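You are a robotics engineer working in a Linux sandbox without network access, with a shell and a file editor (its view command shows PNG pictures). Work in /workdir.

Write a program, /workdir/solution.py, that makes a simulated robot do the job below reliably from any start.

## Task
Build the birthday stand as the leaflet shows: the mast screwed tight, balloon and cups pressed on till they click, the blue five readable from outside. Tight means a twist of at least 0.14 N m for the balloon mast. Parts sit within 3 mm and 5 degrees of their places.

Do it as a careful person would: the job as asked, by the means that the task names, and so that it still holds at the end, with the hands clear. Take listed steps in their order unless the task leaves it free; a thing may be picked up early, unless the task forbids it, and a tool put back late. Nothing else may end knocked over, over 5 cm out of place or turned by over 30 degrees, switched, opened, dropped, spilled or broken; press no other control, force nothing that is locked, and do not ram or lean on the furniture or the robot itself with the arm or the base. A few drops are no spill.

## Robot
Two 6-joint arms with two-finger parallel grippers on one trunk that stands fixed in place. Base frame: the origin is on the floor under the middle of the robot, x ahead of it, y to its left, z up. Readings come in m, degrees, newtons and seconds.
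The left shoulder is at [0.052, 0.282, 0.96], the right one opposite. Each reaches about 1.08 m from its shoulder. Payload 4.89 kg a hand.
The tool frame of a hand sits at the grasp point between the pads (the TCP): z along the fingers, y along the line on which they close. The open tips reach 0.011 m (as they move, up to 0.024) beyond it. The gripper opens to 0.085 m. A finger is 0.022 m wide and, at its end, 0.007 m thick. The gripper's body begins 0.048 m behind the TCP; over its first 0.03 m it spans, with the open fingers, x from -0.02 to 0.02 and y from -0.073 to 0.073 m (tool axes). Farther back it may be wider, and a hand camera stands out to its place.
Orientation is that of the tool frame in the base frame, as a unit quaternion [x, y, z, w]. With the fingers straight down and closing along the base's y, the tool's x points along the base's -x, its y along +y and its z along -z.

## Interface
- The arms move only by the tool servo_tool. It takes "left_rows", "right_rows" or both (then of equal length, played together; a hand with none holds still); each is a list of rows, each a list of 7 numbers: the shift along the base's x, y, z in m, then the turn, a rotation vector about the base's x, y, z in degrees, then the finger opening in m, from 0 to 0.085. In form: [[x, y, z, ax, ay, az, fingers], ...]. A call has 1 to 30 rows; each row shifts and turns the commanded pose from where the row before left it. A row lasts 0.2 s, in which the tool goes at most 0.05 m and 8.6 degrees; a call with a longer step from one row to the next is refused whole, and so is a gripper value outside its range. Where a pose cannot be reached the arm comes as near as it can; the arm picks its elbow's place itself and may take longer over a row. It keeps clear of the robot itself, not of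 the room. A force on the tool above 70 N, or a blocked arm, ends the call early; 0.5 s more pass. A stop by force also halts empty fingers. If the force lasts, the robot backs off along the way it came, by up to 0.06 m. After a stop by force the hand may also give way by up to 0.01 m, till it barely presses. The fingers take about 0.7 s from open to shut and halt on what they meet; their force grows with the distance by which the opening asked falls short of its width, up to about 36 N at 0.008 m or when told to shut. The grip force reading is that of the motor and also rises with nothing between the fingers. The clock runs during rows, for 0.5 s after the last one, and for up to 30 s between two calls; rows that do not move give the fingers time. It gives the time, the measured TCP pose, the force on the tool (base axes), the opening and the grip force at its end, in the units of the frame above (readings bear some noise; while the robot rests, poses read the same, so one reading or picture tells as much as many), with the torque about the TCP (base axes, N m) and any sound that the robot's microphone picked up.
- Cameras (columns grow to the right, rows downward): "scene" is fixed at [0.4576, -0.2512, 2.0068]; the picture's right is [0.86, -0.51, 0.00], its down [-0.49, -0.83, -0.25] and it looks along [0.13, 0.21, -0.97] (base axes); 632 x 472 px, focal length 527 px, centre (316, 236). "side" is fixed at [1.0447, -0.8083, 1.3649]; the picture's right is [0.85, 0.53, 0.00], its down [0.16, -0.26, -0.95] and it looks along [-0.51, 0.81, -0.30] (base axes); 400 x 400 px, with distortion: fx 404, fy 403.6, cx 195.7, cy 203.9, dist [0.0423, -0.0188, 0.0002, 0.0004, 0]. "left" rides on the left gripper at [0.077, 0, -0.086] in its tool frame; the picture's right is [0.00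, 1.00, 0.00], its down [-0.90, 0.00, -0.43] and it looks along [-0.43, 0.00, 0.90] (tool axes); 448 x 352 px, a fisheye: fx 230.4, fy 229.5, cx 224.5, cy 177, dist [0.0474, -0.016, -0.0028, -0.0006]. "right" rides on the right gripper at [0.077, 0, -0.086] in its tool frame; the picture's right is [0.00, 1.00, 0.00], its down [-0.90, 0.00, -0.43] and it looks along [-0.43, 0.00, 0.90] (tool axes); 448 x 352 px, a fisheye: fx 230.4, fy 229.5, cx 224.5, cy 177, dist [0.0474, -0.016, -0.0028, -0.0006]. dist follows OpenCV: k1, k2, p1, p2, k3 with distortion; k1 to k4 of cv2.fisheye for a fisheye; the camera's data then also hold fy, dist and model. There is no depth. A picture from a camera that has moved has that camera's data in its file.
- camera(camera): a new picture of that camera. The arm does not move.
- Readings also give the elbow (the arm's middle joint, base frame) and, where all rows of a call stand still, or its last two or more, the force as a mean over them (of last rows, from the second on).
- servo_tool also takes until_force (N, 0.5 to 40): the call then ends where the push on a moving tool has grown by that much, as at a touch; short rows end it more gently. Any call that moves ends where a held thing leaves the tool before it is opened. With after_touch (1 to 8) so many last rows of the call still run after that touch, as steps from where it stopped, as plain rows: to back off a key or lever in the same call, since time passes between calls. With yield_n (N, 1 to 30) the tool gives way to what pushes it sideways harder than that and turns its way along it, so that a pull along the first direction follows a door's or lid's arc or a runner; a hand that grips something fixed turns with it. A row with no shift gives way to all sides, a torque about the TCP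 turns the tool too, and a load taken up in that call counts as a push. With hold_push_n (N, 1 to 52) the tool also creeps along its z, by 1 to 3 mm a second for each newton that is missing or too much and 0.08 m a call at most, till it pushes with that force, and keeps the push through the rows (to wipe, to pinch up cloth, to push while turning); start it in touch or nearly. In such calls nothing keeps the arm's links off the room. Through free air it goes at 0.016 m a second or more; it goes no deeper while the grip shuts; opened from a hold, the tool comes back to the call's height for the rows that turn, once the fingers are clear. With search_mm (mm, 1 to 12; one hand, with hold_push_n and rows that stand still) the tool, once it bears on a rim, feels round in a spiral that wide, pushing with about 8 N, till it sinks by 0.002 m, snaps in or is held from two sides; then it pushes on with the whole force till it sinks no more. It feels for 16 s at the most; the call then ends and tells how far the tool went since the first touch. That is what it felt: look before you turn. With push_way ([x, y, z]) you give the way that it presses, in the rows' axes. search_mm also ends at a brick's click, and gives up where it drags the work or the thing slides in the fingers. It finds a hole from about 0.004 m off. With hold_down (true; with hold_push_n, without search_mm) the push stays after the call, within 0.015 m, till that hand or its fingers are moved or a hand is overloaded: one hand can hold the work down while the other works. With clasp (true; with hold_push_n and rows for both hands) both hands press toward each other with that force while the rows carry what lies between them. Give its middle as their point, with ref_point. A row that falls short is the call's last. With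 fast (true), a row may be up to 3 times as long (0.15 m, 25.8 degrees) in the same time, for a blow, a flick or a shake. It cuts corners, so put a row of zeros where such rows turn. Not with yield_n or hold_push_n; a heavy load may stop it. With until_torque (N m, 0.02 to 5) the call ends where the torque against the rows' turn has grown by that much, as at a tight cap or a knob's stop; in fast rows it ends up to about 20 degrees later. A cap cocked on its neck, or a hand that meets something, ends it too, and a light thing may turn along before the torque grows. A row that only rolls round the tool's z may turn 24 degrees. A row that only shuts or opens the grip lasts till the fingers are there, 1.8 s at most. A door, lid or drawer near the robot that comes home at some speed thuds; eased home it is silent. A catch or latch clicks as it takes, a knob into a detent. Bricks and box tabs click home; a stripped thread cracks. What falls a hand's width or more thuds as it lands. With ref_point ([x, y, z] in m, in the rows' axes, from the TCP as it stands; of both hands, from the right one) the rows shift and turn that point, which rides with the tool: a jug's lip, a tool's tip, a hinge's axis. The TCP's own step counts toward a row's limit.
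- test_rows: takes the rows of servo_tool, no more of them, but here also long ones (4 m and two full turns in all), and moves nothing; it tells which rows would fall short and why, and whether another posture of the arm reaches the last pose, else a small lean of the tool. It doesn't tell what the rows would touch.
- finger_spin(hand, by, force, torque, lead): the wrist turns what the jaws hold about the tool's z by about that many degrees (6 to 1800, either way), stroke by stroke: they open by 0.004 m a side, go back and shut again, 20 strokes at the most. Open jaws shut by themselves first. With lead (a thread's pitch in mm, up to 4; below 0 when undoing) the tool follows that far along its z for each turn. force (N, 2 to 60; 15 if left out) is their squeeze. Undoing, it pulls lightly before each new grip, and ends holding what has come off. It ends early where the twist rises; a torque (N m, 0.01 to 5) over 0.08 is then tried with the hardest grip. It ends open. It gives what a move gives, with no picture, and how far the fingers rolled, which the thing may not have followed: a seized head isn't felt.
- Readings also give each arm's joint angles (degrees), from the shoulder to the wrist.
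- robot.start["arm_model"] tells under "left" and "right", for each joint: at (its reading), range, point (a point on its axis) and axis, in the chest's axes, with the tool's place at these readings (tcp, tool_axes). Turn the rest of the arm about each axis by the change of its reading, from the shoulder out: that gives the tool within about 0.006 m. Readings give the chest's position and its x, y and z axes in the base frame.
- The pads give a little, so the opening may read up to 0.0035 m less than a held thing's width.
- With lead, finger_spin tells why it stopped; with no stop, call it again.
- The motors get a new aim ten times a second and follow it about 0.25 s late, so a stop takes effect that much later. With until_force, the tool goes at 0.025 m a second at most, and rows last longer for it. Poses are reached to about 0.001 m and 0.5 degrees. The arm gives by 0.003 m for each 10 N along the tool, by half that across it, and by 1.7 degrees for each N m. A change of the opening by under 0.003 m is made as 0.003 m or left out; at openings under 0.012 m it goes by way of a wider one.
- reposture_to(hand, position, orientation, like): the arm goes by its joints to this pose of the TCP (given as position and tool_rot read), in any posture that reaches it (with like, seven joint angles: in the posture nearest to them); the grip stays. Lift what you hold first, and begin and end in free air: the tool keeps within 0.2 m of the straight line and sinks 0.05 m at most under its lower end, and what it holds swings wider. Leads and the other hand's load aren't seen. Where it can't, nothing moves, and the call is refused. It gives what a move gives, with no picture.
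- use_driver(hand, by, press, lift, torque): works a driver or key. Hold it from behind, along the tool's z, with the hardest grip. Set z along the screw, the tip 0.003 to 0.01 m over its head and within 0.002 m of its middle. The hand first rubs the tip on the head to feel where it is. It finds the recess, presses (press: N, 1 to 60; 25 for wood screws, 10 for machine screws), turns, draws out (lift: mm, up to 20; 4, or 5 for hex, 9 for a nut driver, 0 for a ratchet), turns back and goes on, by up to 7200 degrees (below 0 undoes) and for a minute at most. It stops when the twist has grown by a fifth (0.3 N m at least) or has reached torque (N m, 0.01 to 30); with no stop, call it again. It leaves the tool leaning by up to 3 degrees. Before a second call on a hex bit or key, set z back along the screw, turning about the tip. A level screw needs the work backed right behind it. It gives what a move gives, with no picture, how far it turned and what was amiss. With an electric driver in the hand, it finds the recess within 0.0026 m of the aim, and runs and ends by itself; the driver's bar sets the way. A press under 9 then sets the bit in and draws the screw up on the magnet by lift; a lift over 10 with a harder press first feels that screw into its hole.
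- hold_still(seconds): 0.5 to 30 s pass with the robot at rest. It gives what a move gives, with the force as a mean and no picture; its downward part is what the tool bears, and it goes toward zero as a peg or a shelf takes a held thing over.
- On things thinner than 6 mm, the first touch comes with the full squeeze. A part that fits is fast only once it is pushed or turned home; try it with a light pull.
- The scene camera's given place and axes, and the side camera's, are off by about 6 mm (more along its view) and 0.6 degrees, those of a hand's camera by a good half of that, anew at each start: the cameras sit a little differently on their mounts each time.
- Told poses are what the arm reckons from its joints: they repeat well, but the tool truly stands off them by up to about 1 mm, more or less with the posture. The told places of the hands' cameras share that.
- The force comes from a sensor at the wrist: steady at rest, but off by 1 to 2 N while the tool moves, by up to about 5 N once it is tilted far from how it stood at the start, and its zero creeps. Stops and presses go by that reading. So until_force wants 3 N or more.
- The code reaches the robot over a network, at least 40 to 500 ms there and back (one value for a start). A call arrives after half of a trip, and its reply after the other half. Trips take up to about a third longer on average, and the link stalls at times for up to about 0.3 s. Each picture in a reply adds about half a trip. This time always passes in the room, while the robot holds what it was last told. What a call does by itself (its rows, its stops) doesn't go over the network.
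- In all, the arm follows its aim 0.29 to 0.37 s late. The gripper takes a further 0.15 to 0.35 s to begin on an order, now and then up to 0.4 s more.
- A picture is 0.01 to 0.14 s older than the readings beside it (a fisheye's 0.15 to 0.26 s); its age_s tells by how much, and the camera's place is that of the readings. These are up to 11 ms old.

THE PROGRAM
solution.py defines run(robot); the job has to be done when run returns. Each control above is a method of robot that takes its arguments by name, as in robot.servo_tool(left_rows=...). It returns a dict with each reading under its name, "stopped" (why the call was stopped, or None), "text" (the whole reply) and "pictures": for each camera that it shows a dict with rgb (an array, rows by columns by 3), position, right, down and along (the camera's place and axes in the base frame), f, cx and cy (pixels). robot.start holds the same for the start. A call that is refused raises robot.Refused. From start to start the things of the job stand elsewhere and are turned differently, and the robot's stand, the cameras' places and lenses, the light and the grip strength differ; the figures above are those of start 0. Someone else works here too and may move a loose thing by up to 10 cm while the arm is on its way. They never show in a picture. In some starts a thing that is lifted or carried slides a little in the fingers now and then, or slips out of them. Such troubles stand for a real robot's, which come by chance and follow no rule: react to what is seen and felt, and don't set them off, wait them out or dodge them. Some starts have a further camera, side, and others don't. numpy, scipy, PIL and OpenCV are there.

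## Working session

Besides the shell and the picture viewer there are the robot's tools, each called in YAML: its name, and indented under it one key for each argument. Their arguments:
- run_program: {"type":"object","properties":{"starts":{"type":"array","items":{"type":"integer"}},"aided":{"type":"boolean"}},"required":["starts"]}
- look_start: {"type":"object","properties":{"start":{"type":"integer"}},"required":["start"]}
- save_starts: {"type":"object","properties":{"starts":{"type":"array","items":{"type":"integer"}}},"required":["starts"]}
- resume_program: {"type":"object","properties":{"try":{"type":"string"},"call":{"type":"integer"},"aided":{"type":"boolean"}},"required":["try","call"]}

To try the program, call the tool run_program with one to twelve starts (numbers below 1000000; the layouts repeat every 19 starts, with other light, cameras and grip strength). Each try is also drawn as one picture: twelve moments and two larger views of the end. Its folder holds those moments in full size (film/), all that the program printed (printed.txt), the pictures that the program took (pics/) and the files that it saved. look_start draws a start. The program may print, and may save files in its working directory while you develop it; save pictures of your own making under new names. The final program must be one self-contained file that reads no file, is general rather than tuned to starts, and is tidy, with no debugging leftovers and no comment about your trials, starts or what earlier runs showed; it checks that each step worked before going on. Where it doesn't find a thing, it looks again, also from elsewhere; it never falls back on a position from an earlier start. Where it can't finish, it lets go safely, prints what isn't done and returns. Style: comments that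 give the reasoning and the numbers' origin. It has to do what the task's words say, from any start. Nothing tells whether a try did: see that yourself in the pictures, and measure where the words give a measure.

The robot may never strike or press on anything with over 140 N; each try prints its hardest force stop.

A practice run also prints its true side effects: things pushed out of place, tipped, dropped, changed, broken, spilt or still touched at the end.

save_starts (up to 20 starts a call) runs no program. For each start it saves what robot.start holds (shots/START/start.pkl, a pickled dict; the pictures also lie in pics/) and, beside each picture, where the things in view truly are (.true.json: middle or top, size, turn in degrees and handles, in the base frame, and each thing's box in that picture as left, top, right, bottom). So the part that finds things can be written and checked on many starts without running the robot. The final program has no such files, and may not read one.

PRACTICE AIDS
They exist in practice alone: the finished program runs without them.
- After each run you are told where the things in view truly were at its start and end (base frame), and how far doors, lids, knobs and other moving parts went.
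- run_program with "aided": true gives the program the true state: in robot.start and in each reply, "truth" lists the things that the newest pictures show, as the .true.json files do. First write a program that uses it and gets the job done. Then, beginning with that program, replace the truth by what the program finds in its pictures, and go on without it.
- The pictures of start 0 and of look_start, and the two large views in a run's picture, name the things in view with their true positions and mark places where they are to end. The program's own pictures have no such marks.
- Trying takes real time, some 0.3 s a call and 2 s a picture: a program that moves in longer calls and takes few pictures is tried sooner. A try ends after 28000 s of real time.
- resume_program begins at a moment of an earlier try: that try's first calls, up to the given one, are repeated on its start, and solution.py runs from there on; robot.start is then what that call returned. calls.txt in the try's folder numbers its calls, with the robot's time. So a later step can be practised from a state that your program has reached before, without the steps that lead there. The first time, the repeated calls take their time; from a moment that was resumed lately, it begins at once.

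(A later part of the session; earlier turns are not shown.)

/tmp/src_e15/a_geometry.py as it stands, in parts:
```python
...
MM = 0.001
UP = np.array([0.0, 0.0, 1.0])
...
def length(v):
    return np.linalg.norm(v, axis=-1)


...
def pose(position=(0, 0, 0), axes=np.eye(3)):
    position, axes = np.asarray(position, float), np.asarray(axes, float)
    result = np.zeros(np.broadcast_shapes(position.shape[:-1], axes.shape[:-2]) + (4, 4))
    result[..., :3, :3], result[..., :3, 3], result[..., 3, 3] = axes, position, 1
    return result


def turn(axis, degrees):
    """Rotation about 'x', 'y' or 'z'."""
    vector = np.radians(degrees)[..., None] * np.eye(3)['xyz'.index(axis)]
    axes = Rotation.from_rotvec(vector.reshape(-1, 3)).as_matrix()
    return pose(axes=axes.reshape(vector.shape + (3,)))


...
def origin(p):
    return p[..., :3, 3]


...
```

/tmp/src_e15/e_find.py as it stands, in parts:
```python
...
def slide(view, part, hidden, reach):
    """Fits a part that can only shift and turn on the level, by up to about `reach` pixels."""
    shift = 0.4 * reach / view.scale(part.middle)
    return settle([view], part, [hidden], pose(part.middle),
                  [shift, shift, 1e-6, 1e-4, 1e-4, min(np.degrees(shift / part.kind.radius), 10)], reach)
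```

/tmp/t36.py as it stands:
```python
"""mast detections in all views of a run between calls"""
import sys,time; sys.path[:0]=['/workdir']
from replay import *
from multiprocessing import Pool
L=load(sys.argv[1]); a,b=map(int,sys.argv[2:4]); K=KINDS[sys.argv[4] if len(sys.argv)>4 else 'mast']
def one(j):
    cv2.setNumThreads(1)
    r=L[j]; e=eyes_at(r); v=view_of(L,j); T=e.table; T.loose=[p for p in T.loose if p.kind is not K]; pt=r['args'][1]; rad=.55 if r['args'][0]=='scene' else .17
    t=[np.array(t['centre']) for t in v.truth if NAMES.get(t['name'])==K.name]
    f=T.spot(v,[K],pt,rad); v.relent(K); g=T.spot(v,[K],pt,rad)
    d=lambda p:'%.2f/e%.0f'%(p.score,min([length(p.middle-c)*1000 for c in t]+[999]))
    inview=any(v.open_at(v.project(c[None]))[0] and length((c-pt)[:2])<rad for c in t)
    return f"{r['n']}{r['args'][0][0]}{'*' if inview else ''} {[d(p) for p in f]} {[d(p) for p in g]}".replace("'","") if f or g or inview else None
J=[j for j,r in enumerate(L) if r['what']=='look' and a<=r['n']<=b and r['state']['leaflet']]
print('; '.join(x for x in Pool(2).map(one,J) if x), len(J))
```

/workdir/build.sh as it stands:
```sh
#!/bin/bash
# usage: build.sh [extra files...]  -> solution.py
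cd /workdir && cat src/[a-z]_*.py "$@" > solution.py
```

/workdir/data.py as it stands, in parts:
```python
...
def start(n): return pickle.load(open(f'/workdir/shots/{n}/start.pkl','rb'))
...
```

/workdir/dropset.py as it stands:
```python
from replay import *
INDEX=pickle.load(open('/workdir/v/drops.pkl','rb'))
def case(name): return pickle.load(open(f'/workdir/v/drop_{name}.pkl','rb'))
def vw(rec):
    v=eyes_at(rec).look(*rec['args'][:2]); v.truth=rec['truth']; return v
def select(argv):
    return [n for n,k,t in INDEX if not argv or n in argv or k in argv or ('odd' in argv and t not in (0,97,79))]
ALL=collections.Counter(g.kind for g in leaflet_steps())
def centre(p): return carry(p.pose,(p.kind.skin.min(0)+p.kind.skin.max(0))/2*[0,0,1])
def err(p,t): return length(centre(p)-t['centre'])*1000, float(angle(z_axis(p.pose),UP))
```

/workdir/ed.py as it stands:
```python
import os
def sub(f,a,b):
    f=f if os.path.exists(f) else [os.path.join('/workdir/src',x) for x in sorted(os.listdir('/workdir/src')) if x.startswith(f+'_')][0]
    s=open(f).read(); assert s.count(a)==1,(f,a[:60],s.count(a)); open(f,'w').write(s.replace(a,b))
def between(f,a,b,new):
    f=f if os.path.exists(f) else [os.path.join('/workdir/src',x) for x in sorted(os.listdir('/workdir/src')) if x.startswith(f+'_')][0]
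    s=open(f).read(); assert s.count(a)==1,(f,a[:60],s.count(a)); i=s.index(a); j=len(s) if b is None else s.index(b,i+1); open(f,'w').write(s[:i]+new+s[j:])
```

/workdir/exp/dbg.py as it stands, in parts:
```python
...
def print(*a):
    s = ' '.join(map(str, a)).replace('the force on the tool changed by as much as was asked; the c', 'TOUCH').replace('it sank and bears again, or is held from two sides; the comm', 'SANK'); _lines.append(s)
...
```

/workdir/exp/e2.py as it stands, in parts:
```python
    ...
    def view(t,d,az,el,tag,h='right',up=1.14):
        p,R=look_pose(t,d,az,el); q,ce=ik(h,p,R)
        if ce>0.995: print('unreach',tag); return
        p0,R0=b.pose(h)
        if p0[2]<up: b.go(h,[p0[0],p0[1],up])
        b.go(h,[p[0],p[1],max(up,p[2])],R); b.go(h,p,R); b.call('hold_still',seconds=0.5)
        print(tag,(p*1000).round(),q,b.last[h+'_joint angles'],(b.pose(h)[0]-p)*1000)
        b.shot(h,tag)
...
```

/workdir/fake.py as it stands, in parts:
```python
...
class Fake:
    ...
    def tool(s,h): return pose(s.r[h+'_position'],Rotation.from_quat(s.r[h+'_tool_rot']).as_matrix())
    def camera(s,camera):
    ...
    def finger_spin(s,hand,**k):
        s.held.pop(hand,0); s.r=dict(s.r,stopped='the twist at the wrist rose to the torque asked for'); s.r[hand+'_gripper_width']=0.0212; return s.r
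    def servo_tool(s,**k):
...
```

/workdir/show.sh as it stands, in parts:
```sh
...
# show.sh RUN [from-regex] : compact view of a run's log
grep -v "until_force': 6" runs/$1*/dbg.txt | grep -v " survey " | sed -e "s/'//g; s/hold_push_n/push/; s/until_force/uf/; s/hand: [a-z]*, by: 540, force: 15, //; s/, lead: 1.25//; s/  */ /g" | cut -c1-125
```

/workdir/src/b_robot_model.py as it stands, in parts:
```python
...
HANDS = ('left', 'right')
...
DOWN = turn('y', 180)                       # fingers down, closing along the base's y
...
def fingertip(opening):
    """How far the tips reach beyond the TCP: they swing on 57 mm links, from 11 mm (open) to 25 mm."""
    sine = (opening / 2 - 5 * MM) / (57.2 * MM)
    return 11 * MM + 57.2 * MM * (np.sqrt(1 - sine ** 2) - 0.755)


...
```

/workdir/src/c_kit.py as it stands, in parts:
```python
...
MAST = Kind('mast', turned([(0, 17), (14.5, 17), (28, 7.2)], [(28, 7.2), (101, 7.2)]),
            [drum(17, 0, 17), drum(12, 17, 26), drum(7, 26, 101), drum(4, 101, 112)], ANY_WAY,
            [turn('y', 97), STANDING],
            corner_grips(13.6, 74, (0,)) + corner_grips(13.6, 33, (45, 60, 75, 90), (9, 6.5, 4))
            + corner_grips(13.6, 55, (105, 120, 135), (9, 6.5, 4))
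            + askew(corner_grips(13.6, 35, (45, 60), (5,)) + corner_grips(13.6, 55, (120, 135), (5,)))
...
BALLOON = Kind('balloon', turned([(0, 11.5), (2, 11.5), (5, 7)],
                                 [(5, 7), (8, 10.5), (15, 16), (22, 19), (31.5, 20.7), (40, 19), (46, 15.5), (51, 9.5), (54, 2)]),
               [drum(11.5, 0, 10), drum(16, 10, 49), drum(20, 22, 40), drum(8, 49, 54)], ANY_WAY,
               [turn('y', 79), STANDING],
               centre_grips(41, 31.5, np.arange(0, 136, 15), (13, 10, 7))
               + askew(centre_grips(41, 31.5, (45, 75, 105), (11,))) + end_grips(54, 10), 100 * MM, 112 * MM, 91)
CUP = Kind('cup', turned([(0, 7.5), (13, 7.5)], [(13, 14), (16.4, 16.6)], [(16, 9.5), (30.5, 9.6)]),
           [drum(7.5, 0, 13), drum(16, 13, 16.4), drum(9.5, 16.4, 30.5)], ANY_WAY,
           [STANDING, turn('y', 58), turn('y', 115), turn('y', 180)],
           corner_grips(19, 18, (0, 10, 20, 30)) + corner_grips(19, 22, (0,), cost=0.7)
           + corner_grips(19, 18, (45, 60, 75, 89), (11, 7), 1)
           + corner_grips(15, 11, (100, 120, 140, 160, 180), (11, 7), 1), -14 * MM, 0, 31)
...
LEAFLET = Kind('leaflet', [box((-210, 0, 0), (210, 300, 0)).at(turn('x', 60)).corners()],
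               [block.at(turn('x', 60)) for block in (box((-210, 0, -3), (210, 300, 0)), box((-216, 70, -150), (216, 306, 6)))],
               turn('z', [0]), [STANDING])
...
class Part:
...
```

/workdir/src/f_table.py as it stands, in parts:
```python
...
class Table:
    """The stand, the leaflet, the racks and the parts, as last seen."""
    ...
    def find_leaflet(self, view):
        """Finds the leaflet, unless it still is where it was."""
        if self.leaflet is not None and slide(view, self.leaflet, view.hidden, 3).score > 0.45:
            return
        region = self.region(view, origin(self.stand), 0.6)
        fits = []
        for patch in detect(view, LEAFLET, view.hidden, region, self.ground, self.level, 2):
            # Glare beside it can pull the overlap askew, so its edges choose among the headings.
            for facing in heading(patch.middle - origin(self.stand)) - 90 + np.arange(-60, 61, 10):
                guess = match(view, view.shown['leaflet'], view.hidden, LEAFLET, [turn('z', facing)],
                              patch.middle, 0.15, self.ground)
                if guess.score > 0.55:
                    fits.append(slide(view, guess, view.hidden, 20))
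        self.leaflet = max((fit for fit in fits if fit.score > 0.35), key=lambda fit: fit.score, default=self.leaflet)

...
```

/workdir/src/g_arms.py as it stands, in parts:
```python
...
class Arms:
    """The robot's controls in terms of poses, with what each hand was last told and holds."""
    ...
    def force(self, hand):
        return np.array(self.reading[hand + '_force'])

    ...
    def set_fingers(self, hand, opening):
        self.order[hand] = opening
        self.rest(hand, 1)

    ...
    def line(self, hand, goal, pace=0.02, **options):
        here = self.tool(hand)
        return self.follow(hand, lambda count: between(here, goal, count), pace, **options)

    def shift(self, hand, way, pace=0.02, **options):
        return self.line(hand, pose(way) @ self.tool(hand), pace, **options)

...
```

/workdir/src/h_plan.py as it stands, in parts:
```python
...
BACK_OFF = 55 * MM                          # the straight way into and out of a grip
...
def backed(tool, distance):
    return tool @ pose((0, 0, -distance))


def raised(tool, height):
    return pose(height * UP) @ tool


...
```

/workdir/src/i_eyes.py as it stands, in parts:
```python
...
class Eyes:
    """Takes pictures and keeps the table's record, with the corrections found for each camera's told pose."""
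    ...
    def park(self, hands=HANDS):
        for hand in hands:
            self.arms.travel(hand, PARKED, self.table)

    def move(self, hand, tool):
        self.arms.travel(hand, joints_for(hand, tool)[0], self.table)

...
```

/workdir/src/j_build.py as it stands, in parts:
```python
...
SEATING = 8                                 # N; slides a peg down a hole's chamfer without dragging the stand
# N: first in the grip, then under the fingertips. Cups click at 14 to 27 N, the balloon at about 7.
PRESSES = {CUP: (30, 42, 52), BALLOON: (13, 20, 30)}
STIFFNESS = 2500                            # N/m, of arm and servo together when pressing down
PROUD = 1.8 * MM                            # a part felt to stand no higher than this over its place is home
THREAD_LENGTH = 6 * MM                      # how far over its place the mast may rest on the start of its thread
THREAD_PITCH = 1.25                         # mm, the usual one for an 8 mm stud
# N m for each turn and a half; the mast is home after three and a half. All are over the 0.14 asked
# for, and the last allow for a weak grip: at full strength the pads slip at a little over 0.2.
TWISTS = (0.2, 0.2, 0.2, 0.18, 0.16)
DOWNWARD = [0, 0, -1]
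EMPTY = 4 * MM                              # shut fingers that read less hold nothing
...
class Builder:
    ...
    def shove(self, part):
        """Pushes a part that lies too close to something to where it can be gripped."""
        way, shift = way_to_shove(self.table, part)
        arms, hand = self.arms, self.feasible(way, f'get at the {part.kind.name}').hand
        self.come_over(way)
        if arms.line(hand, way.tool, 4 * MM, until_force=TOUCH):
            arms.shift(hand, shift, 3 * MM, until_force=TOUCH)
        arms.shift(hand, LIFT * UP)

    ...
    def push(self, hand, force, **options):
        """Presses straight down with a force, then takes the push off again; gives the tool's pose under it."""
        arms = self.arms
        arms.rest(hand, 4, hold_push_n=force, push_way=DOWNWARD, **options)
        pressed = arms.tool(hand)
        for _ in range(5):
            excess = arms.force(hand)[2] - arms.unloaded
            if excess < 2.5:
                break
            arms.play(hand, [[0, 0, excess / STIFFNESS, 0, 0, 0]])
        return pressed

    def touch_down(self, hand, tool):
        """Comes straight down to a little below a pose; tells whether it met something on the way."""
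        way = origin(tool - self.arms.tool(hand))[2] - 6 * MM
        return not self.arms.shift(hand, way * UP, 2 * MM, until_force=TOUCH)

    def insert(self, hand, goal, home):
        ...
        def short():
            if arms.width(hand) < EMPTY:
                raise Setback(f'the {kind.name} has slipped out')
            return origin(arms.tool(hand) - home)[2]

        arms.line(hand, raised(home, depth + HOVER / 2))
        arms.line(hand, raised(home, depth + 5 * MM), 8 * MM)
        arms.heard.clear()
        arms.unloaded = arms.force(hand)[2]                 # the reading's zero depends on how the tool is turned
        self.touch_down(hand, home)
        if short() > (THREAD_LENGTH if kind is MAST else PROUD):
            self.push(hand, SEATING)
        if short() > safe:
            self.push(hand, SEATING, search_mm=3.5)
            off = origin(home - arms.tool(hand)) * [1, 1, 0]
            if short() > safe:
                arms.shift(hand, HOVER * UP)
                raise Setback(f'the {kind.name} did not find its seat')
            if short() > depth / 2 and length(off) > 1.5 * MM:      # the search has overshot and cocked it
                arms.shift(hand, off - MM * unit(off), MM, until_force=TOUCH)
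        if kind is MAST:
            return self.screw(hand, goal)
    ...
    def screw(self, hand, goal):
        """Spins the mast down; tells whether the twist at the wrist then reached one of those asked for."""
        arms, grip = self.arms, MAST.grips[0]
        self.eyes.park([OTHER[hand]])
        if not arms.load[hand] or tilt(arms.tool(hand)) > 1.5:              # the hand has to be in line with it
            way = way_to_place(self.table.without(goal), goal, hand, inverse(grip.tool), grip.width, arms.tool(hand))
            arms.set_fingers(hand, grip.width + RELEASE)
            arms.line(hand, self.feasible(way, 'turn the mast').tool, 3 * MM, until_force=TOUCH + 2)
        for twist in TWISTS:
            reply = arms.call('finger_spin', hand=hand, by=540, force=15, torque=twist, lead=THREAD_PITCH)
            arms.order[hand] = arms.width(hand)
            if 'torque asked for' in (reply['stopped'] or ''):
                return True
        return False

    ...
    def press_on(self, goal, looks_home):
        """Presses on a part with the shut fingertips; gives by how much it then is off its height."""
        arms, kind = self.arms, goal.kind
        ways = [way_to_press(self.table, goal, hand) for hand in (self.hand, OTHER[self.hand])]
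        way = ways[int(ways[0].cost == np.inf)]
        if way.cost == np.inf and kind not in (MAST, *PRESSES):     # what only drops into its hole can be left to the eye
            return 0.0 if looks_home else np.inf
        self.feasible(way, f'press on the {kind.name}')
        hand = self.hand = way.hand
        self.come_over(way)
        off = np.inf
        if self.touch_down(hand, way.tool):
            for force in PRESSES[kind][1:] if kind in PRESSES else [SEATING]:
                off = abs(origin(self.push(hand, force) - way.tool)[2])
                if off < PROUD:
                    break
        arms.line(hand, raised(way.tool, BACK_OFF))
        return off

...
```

View /workdir/v/a.png

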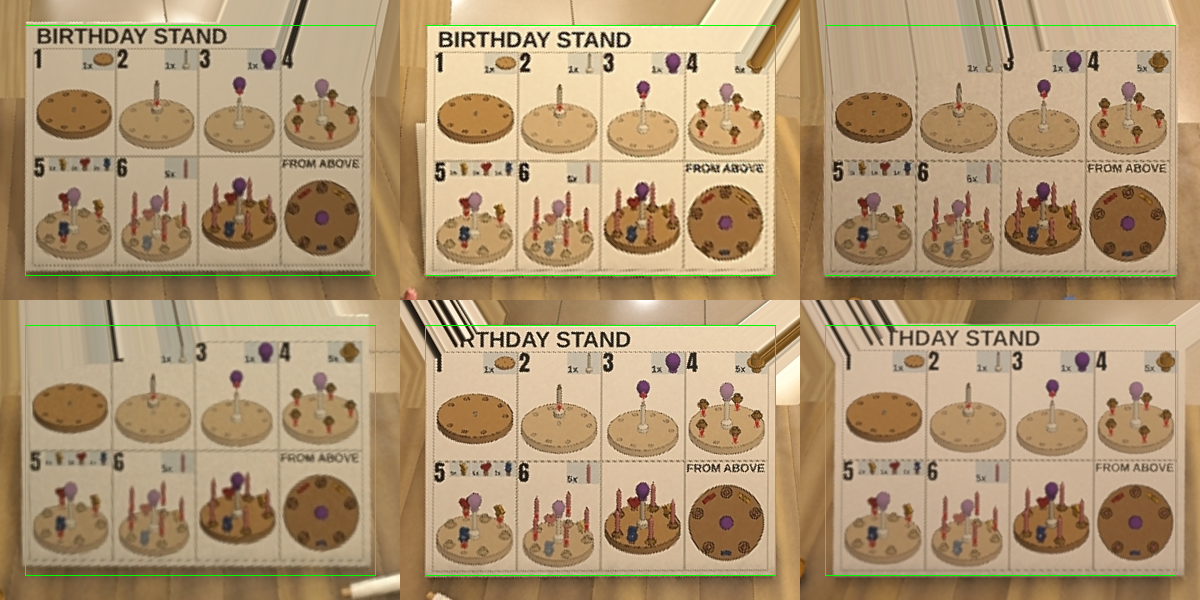

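```bash
cd /workdir && cat > /tmp/e19.py <<'EOF'
import sys; sys.path[:0]=['/workdir']
from ed import *
sub('f','''        """Finds the leaflet, unless it still is where it was."""
        if self.leaflet is not None and slide(view, self.leaflet, view.hidden, 3).score > 0.45:
            return
''','''        """Finds the leaflet: about where it was, or else afresh."""
        fit = self.leaflet and slide(view, self.leaflet, view.hidden, 10)
        if fit and fit.score > 0.5:
            self.leaflet = fit
            return
''')
sub('j',"""        if short() > (THREAD_LENGTH if kind is MAST else PROUD):
            self.push(hand, SEATING)
""","""        before = np.inf
        while (THREAD_LENGTH if kind is MAST else PROUD) < short() < before - MM:       # for as long as it sinks
            before = short()
            self.push(hand, SEATING)
""")
between('j',"        off = np.inf\n        if self.touch_down(hand, way.tool):","        arms.line(hand, raised(way.tool, BACK_OFF))",
'''        off = np.inf
        if self.touch_down(hand, way.tool):
            # At a steady pace, the force does not overshoot when the part suddenly gives.
            arms.shift(hand, -30 * MM * UP, 2 * MM, until_force=FIRM.get(kind, SEATING))
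            off = origin(arms.tool(hand) - way.tool)[2]
''')
EOF
python3 /tmp/e19.py; grep -n "PRESSES" src/j_build.py; grep -h -B4 PRESSED runs/027_start6[013]/dbg.txt runs/027_start67/dbg.txt | sed -e "s/'//g; s/hold_push_n/push/; s/until_force/uf/; s/  */ /g" | cut -c1-150; grep -h -A12 "confirm balloon" runs/027_start6[0-3]/dbg.txt | grep -E "uf|until|push" | sed -e "s/'//g; s/hold_push_n/push/; s/until_force/uf/; s/  */ /g" | cut -c1-150
```

```text
11:PRESSES = {CUP: (30, 42, 52), BALLOON: (13, 20, 30)}
294:        if kind in PRESSES:
296:                self.push(hand, PRESSES[kind][0])
336:        if way.cost == np.inf and kind not in (MAST, *PRESSES):     # what only drops into its hole can be left to the eye
 #96 seen_home True err [0.2 0.5 0.6] tilt 0.0/0 yaw -47/129.0 stand [0.2 0.5] 0.0
 bearing 0.0
 #101 t325 l {uf: 4} p[ 0.6232 -0.0339 1.1318] F[-0.5, 0.2, 0.7] w0.0 TOUCH 
 #102 t326 l {push: 8} p[ 0.6232 -0.034 1.1317] F[-2.3, -0.1, 6.6] w0.0 
 #105 PRESSED mast off 1.7
--
 #258 seen_home False err [ 1.4 0.2 -5.1] tilt 0.0/4 yaw 133/0.0 stand [0.2 0.4] 0.1
 bearing 0.5
 #263 t680 l {uf: 4} p[0.6945 0.0331 1.0426] F[-0.2, 0.4, 1.6] w0.0 TOUCH 
 #264 t682 l {push: 42} p[0.696 0.0329 1.0364] F[1.3, 1.9, 32.3] w0.0 snap 
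 #267 PRESSED cup off 1.5
--
 #326 seen_home False err [ 0.3 -0.4 0.7] tilt 0.0/0 yaw -45/116.0 stand [ 0.3 -0.4] -1.0
 bearing -0.7
 #331 t900 l {uf: 4} p[ 0.6435 -0.0398 1.1321] F[1.4, 0.3, 0.2] w0.0 TOUCH 
 #332 t902 l {push: 8} p[ 0.6432 -0.0397 1.1321] F[2.2, 0.1, 8.2] w0.0 
 #334 PRESSED mast off 1.4
--
 #708 seen_home True err [ 0.9 -0.5 -4.9] tilt 0.0/7 yaw -10/145.0 stand [ 0.7 -0.8] -0.9
 bearing -0.8
 #714 t1687 l {uf: 4} p[ 0.6202 -0.1209 1.045 ] F[-0.1, 0.1, 0.3] w0.0 TOUCH 
 #715 t1688 l {push: 42} p[ 0.6218 -0.1196 1.0375] F[4.0, 5.4, 28.5] w0.0 snap 
 #719 PRESSED cup off 1.7
--
 bearing -0.3
 #442 t1040 l {uf: 4} p[ 0.5556 -0.0271 1.0491] F[-0.1, 1.1, 0.8] w0.0 TOUCH 
 #443 t1042 l {push: 42} p[ 0.5563 -0.0268 1.0467] F[-0.3, 2.9, 36.4] w0.0 
 #448 t1047 l {push: 52} p[ 0.5565 -0.0277 1.0467] F[0.0, 0.4, 41.9] w0.0 
 #452 PRESSED cup off 8.8
--
 #624 seen_home True err [ 0. -1.3 0.1] tilt 0.0/0 yaw 161/161.0 stand [ 1. -1.2] -0.0
 bearing -0.3
 #629 t1392 r {uf: 4} p[0.6755 0.0565 1.0605] F[-0.9, -0.4, 0.9] w0.0 TOUCH 
 #630 t1394 r {push: 8} p[0.6755 0.0565 1.0604] F[-0.6, -0.4, 8.1] w0.0 
 #633 PRESSED heart off 1.6
 #134 t430 r {uf: 6} p[ 0.9151 -0.1064 1.0039] F[0.1, -1.3, 1.2] w0.0611 
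 #158 t468 r {uf: 4} p[ 0.6314 -0.0469 1.1444] F[-3.8, 3.4, 3.0] w0.0403 TOUCH 
 #159 t469 r {push: 8} p[ 0.6312 -0.0473 1.1421] F[-4.6, 2.7, 2.7] w0.0403 
 #160 t472 r {push: 8, search_mm: 3.5} p[ 0.6315 -0.0477 1.1337] F[-4.3, 3.6, 3.9] w0.0403 snap SANK 
 #351 t940 r {uf: 6} p[ 0.9077 -0.1392 0.9992] F[0.1, 0.5, 0.0] w0.0608 
 #364 t962 r {uf: 4} p[ 0.6393 -0.0456 1.1475] F[1.2, -0.3, 0.8] w0.041 TOUCH 
 #365 t964 r {push: 8} p[ 0.6392 -0.0457 1.1433] F[1.7, -1.1, 3.1] w0.041 
 #366 t966 r {push: 13} p[ 0.6393 -0.0458 1.1376] F[1.9, 0.3, 9.8] w0.041 snap 
 #190 t488 r {uf: 6} p[ 0.9061 -0.0857 1. ] F[-0.4, 1.1, 0.6] w0.0612 
 #203 t510 l {uf: 6} p[0.7416 0.2206 1.0992] F[0.6, -0.8, -0.4] w0.0573 
 #218 t538 l {uf: 4} p[0.6912 0.0512 1.1422] F[0.9, 0.2, 1.5] w0.0416 TOUCH 
 #219 t539 l {push: 8} p[0.6915 0.0519 1.1403] F[2.3, 1.0, 6.7] w0.0416 snap 
 #464 t1239 r {uf: 6} p[ 0.8765 -0.1367 1.0052] F[-0.7, 0.0, -1.6] w0.0612 
 #476 t1258 r {uf: 4} p[ 0.6236 -0.0385 1.146 ] F[-0.3, -0.4, -3.0] w0.0404 TOUCH 
 #477 t1260 r {push: 8} p[ 0.6231 -0.0393 1.1352] F[-0.3, -2.6, 8.7] w0.04 snap 
 #503 t1305 r {uf: 6} p[ 0.3911 -0.0189 1.015 ] F[1.1, 0.6, -1.6] w0.0388 
```

```bash
cd /workdir && sed -n 1,30p runs/027_start60/dbg.txt | sed -e "s/'//g; s/hold_push_n/push/; s/until_force/uf/; s/  */ /g; s/hand: [a-z]*, by: 540, force: 15, //; s/, lead: 1.25//" | cut -c1-190; grep -h "torque':" runs/027_start6[1-7]/dbg.txt | sed -e "s/'//g; s/  */ /g; s/hand: [a-z]*, by: 540, force: 15, //; s/, lead: 1.25//; s/the twist at the wrist//" | cut -c1-140; grep calibrated runs/027*/dbg.txt | cut -c1-90
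```

```text
#3 t4 survey mas87 bal91 cup90 cup90 cup87 cup86 cup85 sta67 hea79 fiv80 can78 can72 can64 can63 can62 2 stand [-4. -6.2] -0.3
calibrated 0.9706203866221176 stand [0.1 0.4] -0.3 {scene: array([-5. , -7.7, 1.6]), left: array([ 3.1, -2. , -1. ]), right: array([ 0.7, 2.1, -1.7])}
#35 t66 survey mas85 bal90 cup90 cup90 cup87 cup87 cup87 sta67 hea76 fiv77 can77 can72 can64 can60 can59 2 stand [0.1 0.4] -0.3
 #39 confirm mast 0.61 err [0.7 2.2 1.1] tilt 97.0/97 yaw 20/-90.0
 #45 locate 0.73 err [0.2 0.1 0.6] tilt 97.0/97 yaw 20/-90.0
 #48 t100 r {uf: 6} p[ 0.8295 -0.2299 0.9989] F[0.2, -0.2, 1.1] w0.0337 
 #59 in right moved [-4.2 0.1 -4.5] 2.2 err [ 1.3 -3. 2.8] tilt 51.7/46 yaw 120/-81.0
 #62 t125 l {uf: 6} p[0.6379 0.1603 1.068 ] F[-0.5, -0.4, 1.6] w0.0296 
 #74 in left moved [10.7 -0.4 1.5] 6.5 err [ 0.4 0.4 -0.2] tilt 6.3/6 yaw -29/136.0
 #74 aimed tilt 6 stand [0.1 0.7] -0.3
 #77 t155 l {uf: 4} p[ 0.6115 -0.0327 1.0976] F[0.5, 0.8, -0.1] w0.0137 TOUCH 
 #80 t161 l {uf: 6} p[ 0.6112 -0.0318 1.0954] F[-0.1, -0.3, -0.1] w0.0237 
 #81 t201 l {torque: 0.2} p[ 0.6121 -0.0331 1.0942] F[-0.4, 0.0, 0.0] w0.0215 540.0
 #82 t242 l {torque: 0.2} p[ 0.6127 -0.0333 1.093 ] F[-0.4, 0.4, -0.2] w0.0207 540.0
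 #83 t282 l {torque: 0.2} p[ 0.6058 -0.0342 1.0968] F[-0.4, 0.0, 0.2] w0.0614 it turns too hard, or the strokes slip, at about 0.18 N m 187.0
 #84 t286 l {torque: 0.18} p[ 0.6058 -0.0342 1.0968] F[-0.6, 0.1, 0.3] w0.0 the jaws are shut, and hold nothing 0.0
 #85 t288 l {torque: 0.16} p[ 0.6058 -0.0342 1.0968] F[-0.4, 0.2, 0.2] w0.0 the jaws are shut, and hold nothing 0.0
 #96 seen_home True err [0.2 0.5 0.6] tilt 0.0/0 yaw -47/129.0 stand [0.2 0.5] 0.0
 bearing 0.0
 #101 t325 l {uf: 4} p[ 0.6232 -0.0339 1.1318] F[-0.5, 0.2, 0.7] w0.0 TOUCH 
 #102 t326 l {push: 8} p[ 0.6232 -0.034 1.1317] F[-2.3, -0.1, 6.6] w0.0 
 #105 PRESSED mast off 1.7
 #108 t339 l {uf: 6} p[ 0.6232 -0.035 1.1017] F[0.3, 0.1, 0.5] w0.0241 
 #109 t340 l {uf: 6} p[ 0.6234 -0.035 1.096 ] F[-0.1, 0.3, 0.5] w0.0241 
 #110 t380 l {torque: 0.2} p[ 0.6253 -0.0352 1.096 ] F[-0.6, 0.3, 0.0] w0.0215 the twist at the wrist rose to the torque asked for 312.0
Trying again: the mast was not yet tight.
 #117 seen_home True err [-0.5 -0.2 0.6] tilt 0.0/0 yaw -48/126.0 stand [-0.5 -0.2] -0.1
MOUNTED mast felt True
#121 t401 survey bal92 cup90 cup89 cup87 cup87 cup87 sta67 hea80 fiv76 can77 can74 can66 can66 can63 2 stand [-0.5 -0.2] -0.1
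 #125 confirm balloon 0.83 err [-2.3 0. 2.2] tilt 79.0/79 yaw 98/-171.0
 #315 t717 l {torque: 0.2} p[ 0.645 -0.036 1.0955] F[1.1, -0.4, -0.1] w0.0217 540.0
 #316 t757 l {torque: 0.2} p[ 0.6454 -0.0376 1.0943] F[1.1, 0.0, 0.5] w0.0205 540.0
 #317 t833 l {torque: 0.2} p[ 0.6428 -0.0392 1.0946] F[0.7, -0.4, 0.0] w0.0217 it turns too hard, or the strokes slip, at about 0.17 N m 500
 #318 t863 l {torque: 0.18} p[ 0.6425 -0.0394 1.0946] F[1.1, -0.4, -0.4] w0.0217 it turns too hard, or the strokes slip, at about 0.17 N m 1
 #319 t877 l {torque: 0.16} p[ 0.6423 -0.0393 1.0947] F[0.9, -0.7, -0.1] w0.0217  rose to the torque asked for 17.0
 #165 t381 l {torque: 0.2} p[0.6914 0.0516 1.0952] F[0.5, -0.2, -0.1] w0.0211 540.0
 #166 t432 l {torque: 0.2} p[0.6923 0.0518 1.0939] F[0.1, -0.2, -0.1] w0.0211  rose to the torque asked for 474.0
 #439 t1145 r {torque: 0.2} p[ 0.6343 -0.0301 1.0974] F[0.6, 0.6, -1.4] w0.0212 540.0
 #440 t1192 r {torque: 0.2} p[ 0.6345 -0.0297 1.0968] F[0.7, 0.7, -1.5] w0.0212  rose to the torque asked for 487.0
 #481 t959 r {torque: 0.2} p[ 0.7047 -0.0347 1.0962] F[0.2, -0.9, 1.0] w0.0211 540.0
 #482 t1000 r {torque: 0.2} p[ 0.705 -0.0348 1.0949] F[-0.4, -0.5, 1.0] w0.0211 540.0
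 #483 t1031 r {torque: 0.2} p[ 0.7054 -0.0313 1.0953] F[0.2, -0.2, 0.7] w0.0204 it turns too hard, or the strokes slip, at about 0.19 N m 12
 #484 t1044 r {torque: 0.18} p[ 0.7057 -0.0314 1.0954] F[0.3, -0.7, 0.5] w0.0215  rose to the torque asked for 13.0
 #108 t248 r {torque: 0.2} p[ 0.6209 -0.0456 1.0967] F[-0.5, 0.1, 0.5] w0.0213 540.0
 #109 t296 r {torque: 0.2} p[ 0.6208 -0.0459 1.0955] F[-0.2, -0.5, 0.3] w0.0213  rose to the torque asked for 495.0
 #78 t198 l {torque: 0.2} p[ 0.6355 -0.0384 1.0972] F[0.1, -0.2, 0.1] w0.0213 540.0
 #79 t246 l {torque: 0.2} p[ 0.6361 -0.0387 1.0949] F[0.3, 0.0, -0.2] w0.0213  rose to the torque asked for 491.0
 #195 t409 l {torque: 0.2} p[ 0.6485 -0.0276 1.0968] F[-0.2, 0.8, -0.2] w0.0216 540.0
 #196 t448 l {torque: 0.2} p[ 0.6484 -0.0277 1.0952] F[-0.5, 0.5, -0.5] w0.0212 540.0
 #197 t510 l {torque: 0.2} p[ 0.6478 -0.0253 1.0964] F[-1.2, 0.6, -0.5] w0.0413 388.0
 #198 t552 l {torque: 0.18} p[ 0.647 -0.0272 1.0956] F[-0.7, 0.9, -0.8] w0.0216 540.0
 #199 t609 l {torque: 0.16} p[ 0.6473 -0.0271 1.0957] F[-0.3, 1.1, -0.9] w0.0216  rose to the torque asked for 302.0
runs/027_start60/dbg.txt:calibrated 0.9706203866221176 stand [0.1 0.4] -0.3 {'scene': arra
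runs/027_start61/dbg.txt:calibrated 0.9707044879958198 stand [-0.3 -0.6] -0.7 {'scene': ar
runs/027_start62/dbg.txt:calibrated 0.9714610714958342 stand [-0.1  1.6] 0.3 {'scene': arr
runs/027_start63/dbg.txt:calibrated 0.9718844801277328 stand [1.1 0.9] 0.1 {'scene': array
runs/027_start64/dbg.txt:calibrated 0.9694908676204462 stand [0.1 0.4] 0.2 {'scene': array
runs/027_start65/dbg.txt:calibrated 0.9698599808515501 stand [-0.2 -0.5] 0.1 {'scene': arr
runs/027_start66/dbg.txt:calibrated 0.9703720884852743 stand [-0.2 -0.6] -0.4 {'scene': ar
runs/027_start67/dbg.txt:calibrated 0.9706423569329639 stand [-0.1 -0.8] -0.3 {'scene': ar
```

```bash
cd /workdir && cat > solution.py <<'EOF'
def run(robot):
    hand = 'left' if robot.start['left_gripper_width'] < 0.03 else 'right'
    print(robot.start[hand + '_position'])
    for i in range(4):
        r = robot.finger_spin(hand=hand, by=540, force=40, torque=0.17, lead=1.25)
        print(r['t'], r[hand + '_position'], r[hand + '_gripper_width'], r[hand + '_wrist_torque'], r.get('fingers rolled'), r['stopped'], r.get('heard'))
        if r['stopped']:
            break
    print(r['text'][:900])
EOF
sed -n 192,197p runs/027_start67/calls.txt | cut -c1-150;  sed -n 78,83p runs/027_start60/calls.txt | cut -c1-150
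```

```text
192 372.8 s servo_tool
193 375.2 s servo_tool
194 378.5 s servo_tool
195 408.8 s finger_spin
196 448.4 s finger_spin
197 510.2 s finger_spin
78 158.8 s servo_tool
79 160.3 s servo_tool
80 161.3 s servo_tool
81 201.2 s finger_spin
82 241.5 s finger_spin
83 282.3 s finger_spin
```

resume_program:
  try: "027_start67"
  call: 194
  aided: true

```text
start 67: the program ran to its end; ended at 464 s after 3 calls; force stops 0; side effects: none; picture: runs/028_start67/film.png
truly, at the start (base frame, m): birthday stand middle [0.645, -0.027, 0.989], turned -51.0 degrees; birthday candle middle [0.391, 0.056, 1.021], turned -45.0 degrees; birthday candle middle [0.431, 0.095, 1.021], turned -45.0 degrees; birthday candle middle [0.47, 0.135, 1.021], turned -45.0 degrees; birthday candle middle [0.51, 0.175, 1.021], turned -45.0 degrees; birthday candle middle [0.549, 0.214, 1.021], turned -45.0 degrees; wooden five middle [0.513, -0.115, 1.004], turned 137.0 degrees; wooden heart middle [0.721, -0.217, 1.003], turned -50.0 degrees; wooden star middle [0.759, -0.185, 1.004], turned -50.0 degrees; candle cup middle [0.379, 0.124, 0.985], turned -135.0 degrees; candle cup middle [0.442, -0.063, 0.985], turned -174.0 degrees; candle cup middle [0.633, 0.234, 0.985], turned -85.0 degrees; candle cup middle [0.47, 0.218, 0.985], turned -173.0 degrees; candle cup middle [0.683, 0.191, 0.985], turned -12.0 degrees; balloon mast middle [0.873, -0.284, 0.982], turned -146.0 degrees; wooden balloon middle [0.867, -0.125, 0.989], turned 47.0 degrees
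truly, at the end (base frame, m): birthday stand middle [0.648, -0.027, 0.989], turned -52.0 degrees; birthday candle middle [0.391, 0.056, 1.021], turned -45.0 degrees; birthday candle middle [0.431, 0.095, 1.021], turned -45.0 degrees; birthday candle middle [0.47, 0.135, 1.021], turned -45.0 degrees; birthday candle middle [0.51, 0.175, 1.021], turned -45.0 degrees; birthday candle middle [0.549, 0.214, 1.021], turned -45.0 degrees; wooden five middle [0.513, -0.115, 1.004], turned 137.0 degrees; wooden heart middle [0.721, -0.217, 1.003], turned -50.0 degrees; wooden star middle [0.759, -0.185, 1.004], turned -50.0 degrees; candle cup middle [0.379, 0.124, 0.985], turned -135.0 degrees; candle cup middle [0.442, -0.063, 0.985], turned -174.0 degrees; candle cup middle [0.633, 0.234, 0.985], turned -85.0 degrees; candle cup middle [0.47, 0.218, 0.985], turned -173.0 degrees; candle cup middle [0.683, 0.191, 0.985], turned -12.0 degrees; balloon mast middle [0.648, -0.027, 1.052], turned -57.0 degrees; wooden balloon middle [0.867, -0.125, 0.989], turned 47.0 degrees
[0.6458, -0.0296, 1.0988]
410.0 [0.6482, -0.0272, 1.0972] 0.0216 [-0.15, -0.03, 0.02] 540.0 None None
451.3 [0.6482, -0.0275, 1.0954] 0.0212 [-0.06, -0.03, 0.01] 540.0 None None
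464.2 [0.6481, -0.0275, 1.0955] 0.0212 [-0.08, -0.08, 0.0] 1.0 the twist at the wrist rose to the torque asked for None
t: 464.2
left_position: [0.6481, -0.0275, 1.0955]
left_tool_rot: [0.627, 0.779, -0.002, 0.004]
left_force: [-0.5, 0.4, -0.8]
left_mean force: [-0.53, 0.5, -0.57]
left_wrist_torque: [-0.08, -0.08, 0.0]
left_gripper_width: 0.0212
left_grip_force: 0.1
left_joint angles: [26.7, 33.3, 0.0, 53.5, 87.2, 89.7, -50.9]
left_elbow: [0.265, 0.3091, 1.315]
right_position: [0.4123, -0.4683, 1.3247]
right_tool_rot: [0.257, 0.966, 0.0, 0.001]
right_force: [-0.8, -0.1, -0.1]
right_mean force: [-0.67, -0.08, -0.02]
right_wrist_torque: [0.01, -0.15, 0.02]
right_gripper_width: 0.0853
right_grip_force: 0.1
right_joint angles: [-30.0, -15.1, 0.0, 75.1, 60.1, 90.0, -0.1]
right_elbow: [-0.032, -0.3589, 1.3698]
chest position: [-0.0001, -0.0, 0.9601]
chest axes: [[1.0, 0.0, 0.0], [0.0, 1.0, 0.0], [0.0, 0.0, 1.0]]
fingers rolled: 1.0
strokes: 2
stopped: the twist at the wrist rose to the torque asked for
```

resume_program:
  try: "027_start60"
  call: 80
  aided: true

```text
start 60: the program ran to its end; ended at 253 s after 2 calls; force stops 0; side effects: none; picture: runs/029_start60/film.png
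truly, at the start (base frame, m): birthday stand middle [0.611, -0.033, 0.989], turned -44.0 degrees; birthday candle middle [0.391, 0.056, 1.021], turned -45.0 degrees; birthday candle middle [0.431, 0.095, 1.021], turned -45.0 degrees; birthday candle middle [0.47, 0.135, 1.021], turned -45.0 degrees; birthday candle middle [0.51, 0.175, 1.021], turned -45.0 degrees; birthday candle middle [0.549, 0.214, 1.021], turned -45.0 degrees; wooden five middle [0.766, -0.107, 1.004], turned 98.0 degrees; wooden heart middle [0.719, -0.216, 1.003], turned -46.0 degrees; wooden star middle [0.755, -0.181, 1.004], turned -46.0 degrees; candle cup middle [0.736, 0.071, 0.985], turned 179.0 degrees; candle cup middle [0.614, 0.276, 0.985], turned 2.0 degrees; candle cup middle [0.332, 0.062, 0.985], turned 98.0 degrees; candle cup middle [0.833, -0.035, 0.985], turned -10.0 degrees; candle cup middle [0.396, 0.157, 0.985], turned -35.0 degrees; balloon mast middle [0.819, -0.234, 0.982], turned -90.0 degrees; wooden balloon middle [0.92, -0.113, 0.989], turned -171.0 degrees
truly, at the end (base frame, m): birthday stand middle [0.612, -0.033, 0.989], turned -44.0 degrees; birthday candle middle [0.391, 0.056, 1.021], turned -45.0 degrees; birthday candle middle [0.431, 0.095, 1.021], turned -45.0 degrees; birthday candle middle [0.47, 0.135, 1.021], turned -45.0 degrees; birthday candle middle [0.51, 0.175, 1.021], turned -45.0 degrees; birthday candle middle [0.549, 0.214, 1.021], turned -45.0 degrees; wooden five middle [0.766, -0.107, 1.004], turned 98.0 degrees; wooden heart middle [0.719, -0.216, 1.003], turned -46.0 degrees; wooden star middle [0.755, -0.181, 1.004], turned -46.0 degrees; candle cup middle [0.736, 0.071, 0.985], turned 179.0 degrees; candle cup middle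 [0.614, 0.276, 0.985], turned 2.0 degrees; candle cup middle [0.332, 0.062, 0.985], turned 98.0 degrees; candle cup middle [0.833, -0.035, 0.985], turned -10.0 degrees; candle cup middle [0.396, 0.157, 0.985], turned -35.0 degrees; balloon mast middle [0.612, -0.033, 1.052], turned 130.0 degrees; wooden balloon middle [0.92, -0.113, 0.989], turned -171.0 degrees
[0.6111, -0.0319, 1.0955]
203.2 [0.612, -0.0332, 1.0938] 0.0215 [-0.04, -0.08, 0.01] 540.0 None None
252.6 [0.6124, -0.0329, 1.0923] 0.0215 [-0.03, -0.01, 0.0] 501.0 the twist at the wrist rose to the torque asked for None
t: 252.6
left_position: [0.6124, -0.0329, 1.0923]
left_tool_rot: [0.335, 0.942, 0.001, -0.008]
left_force: [-0.1, 0.2, 0.4]
left_mean force: [-0.33, 0.25, 0.48]
left_wrist_torque: [-0.03, -0.01, 0.0]
left_gripper_width: 0.0215
left_grip_force: 0.1
left_joint angles: [28.6, 30.2, 0.0, 58.6, 87.8, 90.0, -10.5]
left_elbow: [0.244, 0.312, 1.3268]
right_position: [0.4128, -0.4694, 1.3249]
right_tool_rot: [0.256, 0.967, -0.001, 0.002]
right_force: [0.4, -0.1, 0.1]
right_mean force: [0.32, -0.18, 0.4]
right_wrist_torque: [-0.01, 0.04, 0.0]
right_gripper_width: 0.0851
right_grip_force: 0.0
right_joint angles: [-30.0, -15.0, 0.0, 75.0, 60.1, 90.1, -0.3]
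right_elbow: [-0.0318, -0.3588, 1.3711]
chest position: [0.0, 0.0, 0.96]
chest axes: [[1.0, 0.0, 0.0], [0.0, 1.0, 0.0], [0.0, 0.0, 1.0]]
fingers rolled: 501.0
strokes: 6
stopped: the twist at the wrist rose to the torque asked for
```

```bash
cd /workdir && cat > /tmp/e20.py <<'EOF'
import sys; sys.path[:0]=['/workdir']
from ed import *
between('j',"# N: first in the grip, then under","STIFFNESS =","""# N: first in the grip, then if need be under the fingertips. Cups click at 14 to 27 N, the balloon at about 7.
PRESSES = {CUP: (30, 40), BALLOON: (13, 25)}
""")
between('j',"PROUD = 1.8","THREAD_LENGTH =","""PROUD = 2.2 * MM                            # a part felt to be no further than this off its height is home
TIP_GIVE = 1.2 * MM                         # shut fingertips that rest on a thing seem this much shorter
""")
between('j',"# N m for each turn and a half;","DOWNWARD =","""# N m for each turn and a half; the mast is home after three. All are over the 0.14 asked for, and under
# the 0.17 to 0.2 at which the pads slip round the mast and walk the stand across the table.
TWISTS = (0.17, 0.17, 0.17, 0.16, 0.16)
""")
sub('j',"by=540, force=15,","by=540, force=40,")
sub('j',"until_force=FIRM.get(kind, SEATING))","until_force=PRESSES[kind][1] if kind in PRESSES else SEATING)")
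sub('j',"            off = origin(arms.tool(hand) - way.tool)[2]\n","            off = abs(origin(arms.tool(hand) - way.tool)[2] + TIP_GIVE)\n")
sub('j',"""        before = np.inf
        while""","""        touched, before = short(), np.inf
        while""")
sub('j',"""        if short() > safe:
            self.push(hand, SEATING, search_mm=3.5)""","""        if kind is CUP and touched - short() > 2 * MM:      # the slide from rim to ribs tells more than the height
            safe += 1.5 * MM
        if short() > safe:
            self.push(hand, SEATING, search_mm=3.5)""")
EOF
python3 /tmp/e20.py; python3 /tmp/t6.py scene 2>&1 | tail -16; sed -i 's/^    T=e.table; //' /tmp/t36.py
```

```text
3 racks 1
6 racks 1
13 racks 1
27 racks 1
38 racks 1
stand 59 [0.    0.846 0.935 0.975] 
nostand 59 [0.    0.037 0.048 0.072] 
leaf 59 [0.568 0.595 0.821 0.94 ] 
mast 58 [0.635 0.746 0.82  0.891] [ 6.001  9.812 15.616]
balloon 59 [0.807 0.826 0.897 0.942] [ 2.656  6.046 14.029]
cup 261 [0.541 0.711 0.828 0.943] [ 2.182  5.36  11.447]
star 57 [0.493 0.532 0.668 0.76 ] [2.505 6.022 8.613]
heart 54 [0.566 0.643 0.756 0.811] [2.251 5.45  9.251]
five 56 [0.643 0.679 0.787 0.908] [ 1.71   4.826 11.416]
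candle 279 [0.512 0.605 0.691 0.822] [ 3.264  6.953 11.293]
yaw [  0.376   1.13  143.44 ] t 4.267914780115677 4 Counter({'FALSE cup': 3, 'miss star': 1})
```

```bash
cd /workdir && cat > /tmp/mk.py <<'EOF'
import sys; sys.path[:0]=['/workdir']
from dropset import *
d=case(sys.argv[1]); st=d['state']; print(d['n'],d['true'])
open('/tmp/x.py','w').write(f'''
def run(robot):
    a=Arms(robot); t=Table({st['level']}); t.stand=np.array({st['stand'].tolist()}); t.leaflet=Part(LEAFLET,np.array({st['leaflet'][1].tolist()})); e=Eyes(a,t)
    c=np.array({d['true']['centre']}); hand=HANDS[int(c[1]<0)]
    e.park(); a.set_fingers(hand,0.0)
    tool=backed(pose(c+{sys.argv[2]}*MM*UP)@turn('z',-90 if hand=='left' else 90)@DOWN,fingertip(0))
    for way,f in {sys.argv[3]}:
        way=np.array([*way,0])*MM
        e.move(hand,raised(tool,0.03)); a.shift(hand,-0.036*UP,2*MM,until_force=4); print(a.tool(hand)[:3,3],a.reading['stopped'])
        a.shift(hand,way,3*MM,hold_push_n=f,push_way=[0,0,-1]); print(a.tool(hand)[:3,3],a.force(hand),a.reading['stopped'])
        a.shift(hand,0.04*UP); e.park()
        T=robot.camera(camera='scene')['truth']; x=min([x for x in T if '{d['kind']}' in x['name']],key=lambda x:length(x['centre']-c)); print('asked',way,'went',x['centre']-c,x['yaw'],x['tilt'],[x['centre'] for x in T if 'stand' in x['name']])
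        tool=pose(x['centre']-c)@tool; c=np.array(x['centre'])
''')
print(origin(st['stand']))
EOF
python3 /tmp/mk.py 35.348 6 "[((0,25),4),((0,-25),3),((25,0),6)]"; ./build.sh /tmp/x.py
```

```text
Traceback (most recent call last):
  File "/tmp/mk.py", line 3, in <module>
    d=case(sys.argv[1]); st=d['state']; print(d['n'],d['true'])
                            ~^^^^^^^^^
KeyError: 'state'
cat: /tmp/x.py: No such file or directory
```

```bash
cd /workdir && sed -i "s/st=d\['state'\]; print(d\['n'\]/st=d['after']['state']; print(d['after']['n'],[r['n'] for r in d['close']]/" /tmp/mk.py && python3 /tmp/mk.py 35.348 6 "[((0,25),4),((0,-25),3),((25,0),6)]"; ./build.sh /tmp/x.py
```

```text
337 [340, 343, 346] {'name': 'wooden five', 'centre': [0.687, -0.051, 1.002], 'size': [0.032, 0.012, 0.068], 'yaw': -55.0, 'tilt': 90, 'foot_top_z': [0.996, 1.008]}
[ 0.634 -0.026  0.996]
```

resume_program:
  try: "026_start35"
  call: 347
  aided: true

```text
start 35: the program ran to its end; ended at 741 s after 24 calls; force stops 0; side effects: bd cup3 on the floor; picture: runs/030_start35/film.png
truly, at the start (base frame, m): birthday stand middle [0.635, -0.026, 0.989], turned -44.0 degrees; birthday candle middle [0.391, 0.056, 1.021], turned -45.0 degrees; birthday candle middle [0.431, 0.095, 1.021], turned -45.0 degrees; birthday candle middle [0.47, 0.135, 1.021], turned -45.0 degrees; birthday candle middle [0.51, 0.175, 1.021], turned -45.0 degrees; birthday candle middle [0.549, 0.214, 1.021], turned -45.0 degrees; wooden five middle [0.872, 0.016, 1.004], turned -61.0 degrees; wooden heart middle [0.73, -0.255, 1.003], turned -40.0 degrees; wooden star middle [0.762, -0.216, 1.004], turned -40.0 degrees; candle cup middle [0.467, -0.089, 0.985], turned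 -35.0 degrees; candle cup middle [0.762, 0.08, 0.985], turned 118.0 degrees; candle cup middle [0.595, 0.346, 0.985], turned -59.0 degrees; candle cup middle [0.351, 0.04, 0.987], turned 165.0 degrees; candle cup middle [0.651, 0.196, 0.985], turned 48.0 degrees; balloon mast middle [0.884, -0.099, 0.982], turned 22.0 degrees; wooden balloon middle [0.821, -0.175, 0.989], turned 51.0 degrees
truly, at the end (base frame, m): birthday stand middle [0.635, -0.026, 0.989], turned -44.0 degrees; birthday candle middle [0.391, 0.056, 1.021], turned -45.0 degrees; birthday candle middle [0.431, 0.095, 1.021], turned -45.0 degrees; birthday candle middle [0.47, 0.135, 1.021], turned -45.0 degrees; birthday candle middle [0.51, 0.175, 1.021], turned -45.0 degrees; birthday candle middle [0.549, 0.214, 1.021], turned -45.0 degrees; wooden five middle [0.687, -0.05, 1.002], turned -56.0 degrees; wooden heart middle [0.717, -0.232, 1.016], turned -38.0 degrees; wooden star middle [0.76, -0.218, 1.004], turned -40.0 degrees; candle cup middle [0.467, -0.089, 0.985], turned -35.0 degrees; candle cup middle [0.829, 0.072, 0.984], turned -95.0 degrees; candle cup middle [0.593, 0.346, 0.986], turned -52.0 degrees; candle cup middle [-0.11, -0.368, 0.014], turned -83.0 degrees; candle cup middle [0.596, 0.05, 1.007], turned -78.0 degrees; balloon mast middle [0.865, -0.084, 0.982], turned 158.0 degrees; wooden balloon middle [0.821, -0.174, 0.989], turned 51.0 degrees
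[ 0.6866 -0.0503  1.0319] stopped in row 19 (right hand): the force on the tool changed by as much as was asked; the commanded pose now lies on the row's line, as far along as the tool got
[ 0.6861 -0.0265  1.0318] [-0.8 -2.8  5.5] None
asked [0.    0.025 0.   ] went [0.    0.001 0.   ] -56.0 90 [[0.635, -0.026, 0.989]]
[ 0.687  -0.0496  1.0317] stopped in row 19 (right hand): the force on the tool changed by as much as was asked; the commanded pose now lies on the row's line, as far along as the tool got
[ 0.6872 -0.0744  1.0317] [-0.3  0.5  4.2] None
asked [ 0.    -0.025  0.   ] went [0. 0. 0.] -56.0 90 [[0.635, -0.026, 0.989]]
[ 0.6865 -0.0501  1.0317] stopped in row 19 (right hand): the force on the tool changed by as much as was asked; the commanded pose now lies on the row's line, as far along as the tool got
[ 0.7111 -0.051   1.0317] [-4.6 -1.5  7.6] None
asked [0.025 0.    0.   ] went [0. 0. 0.] -56.0 90 [[0.635, -0.026, 0.989]]
```

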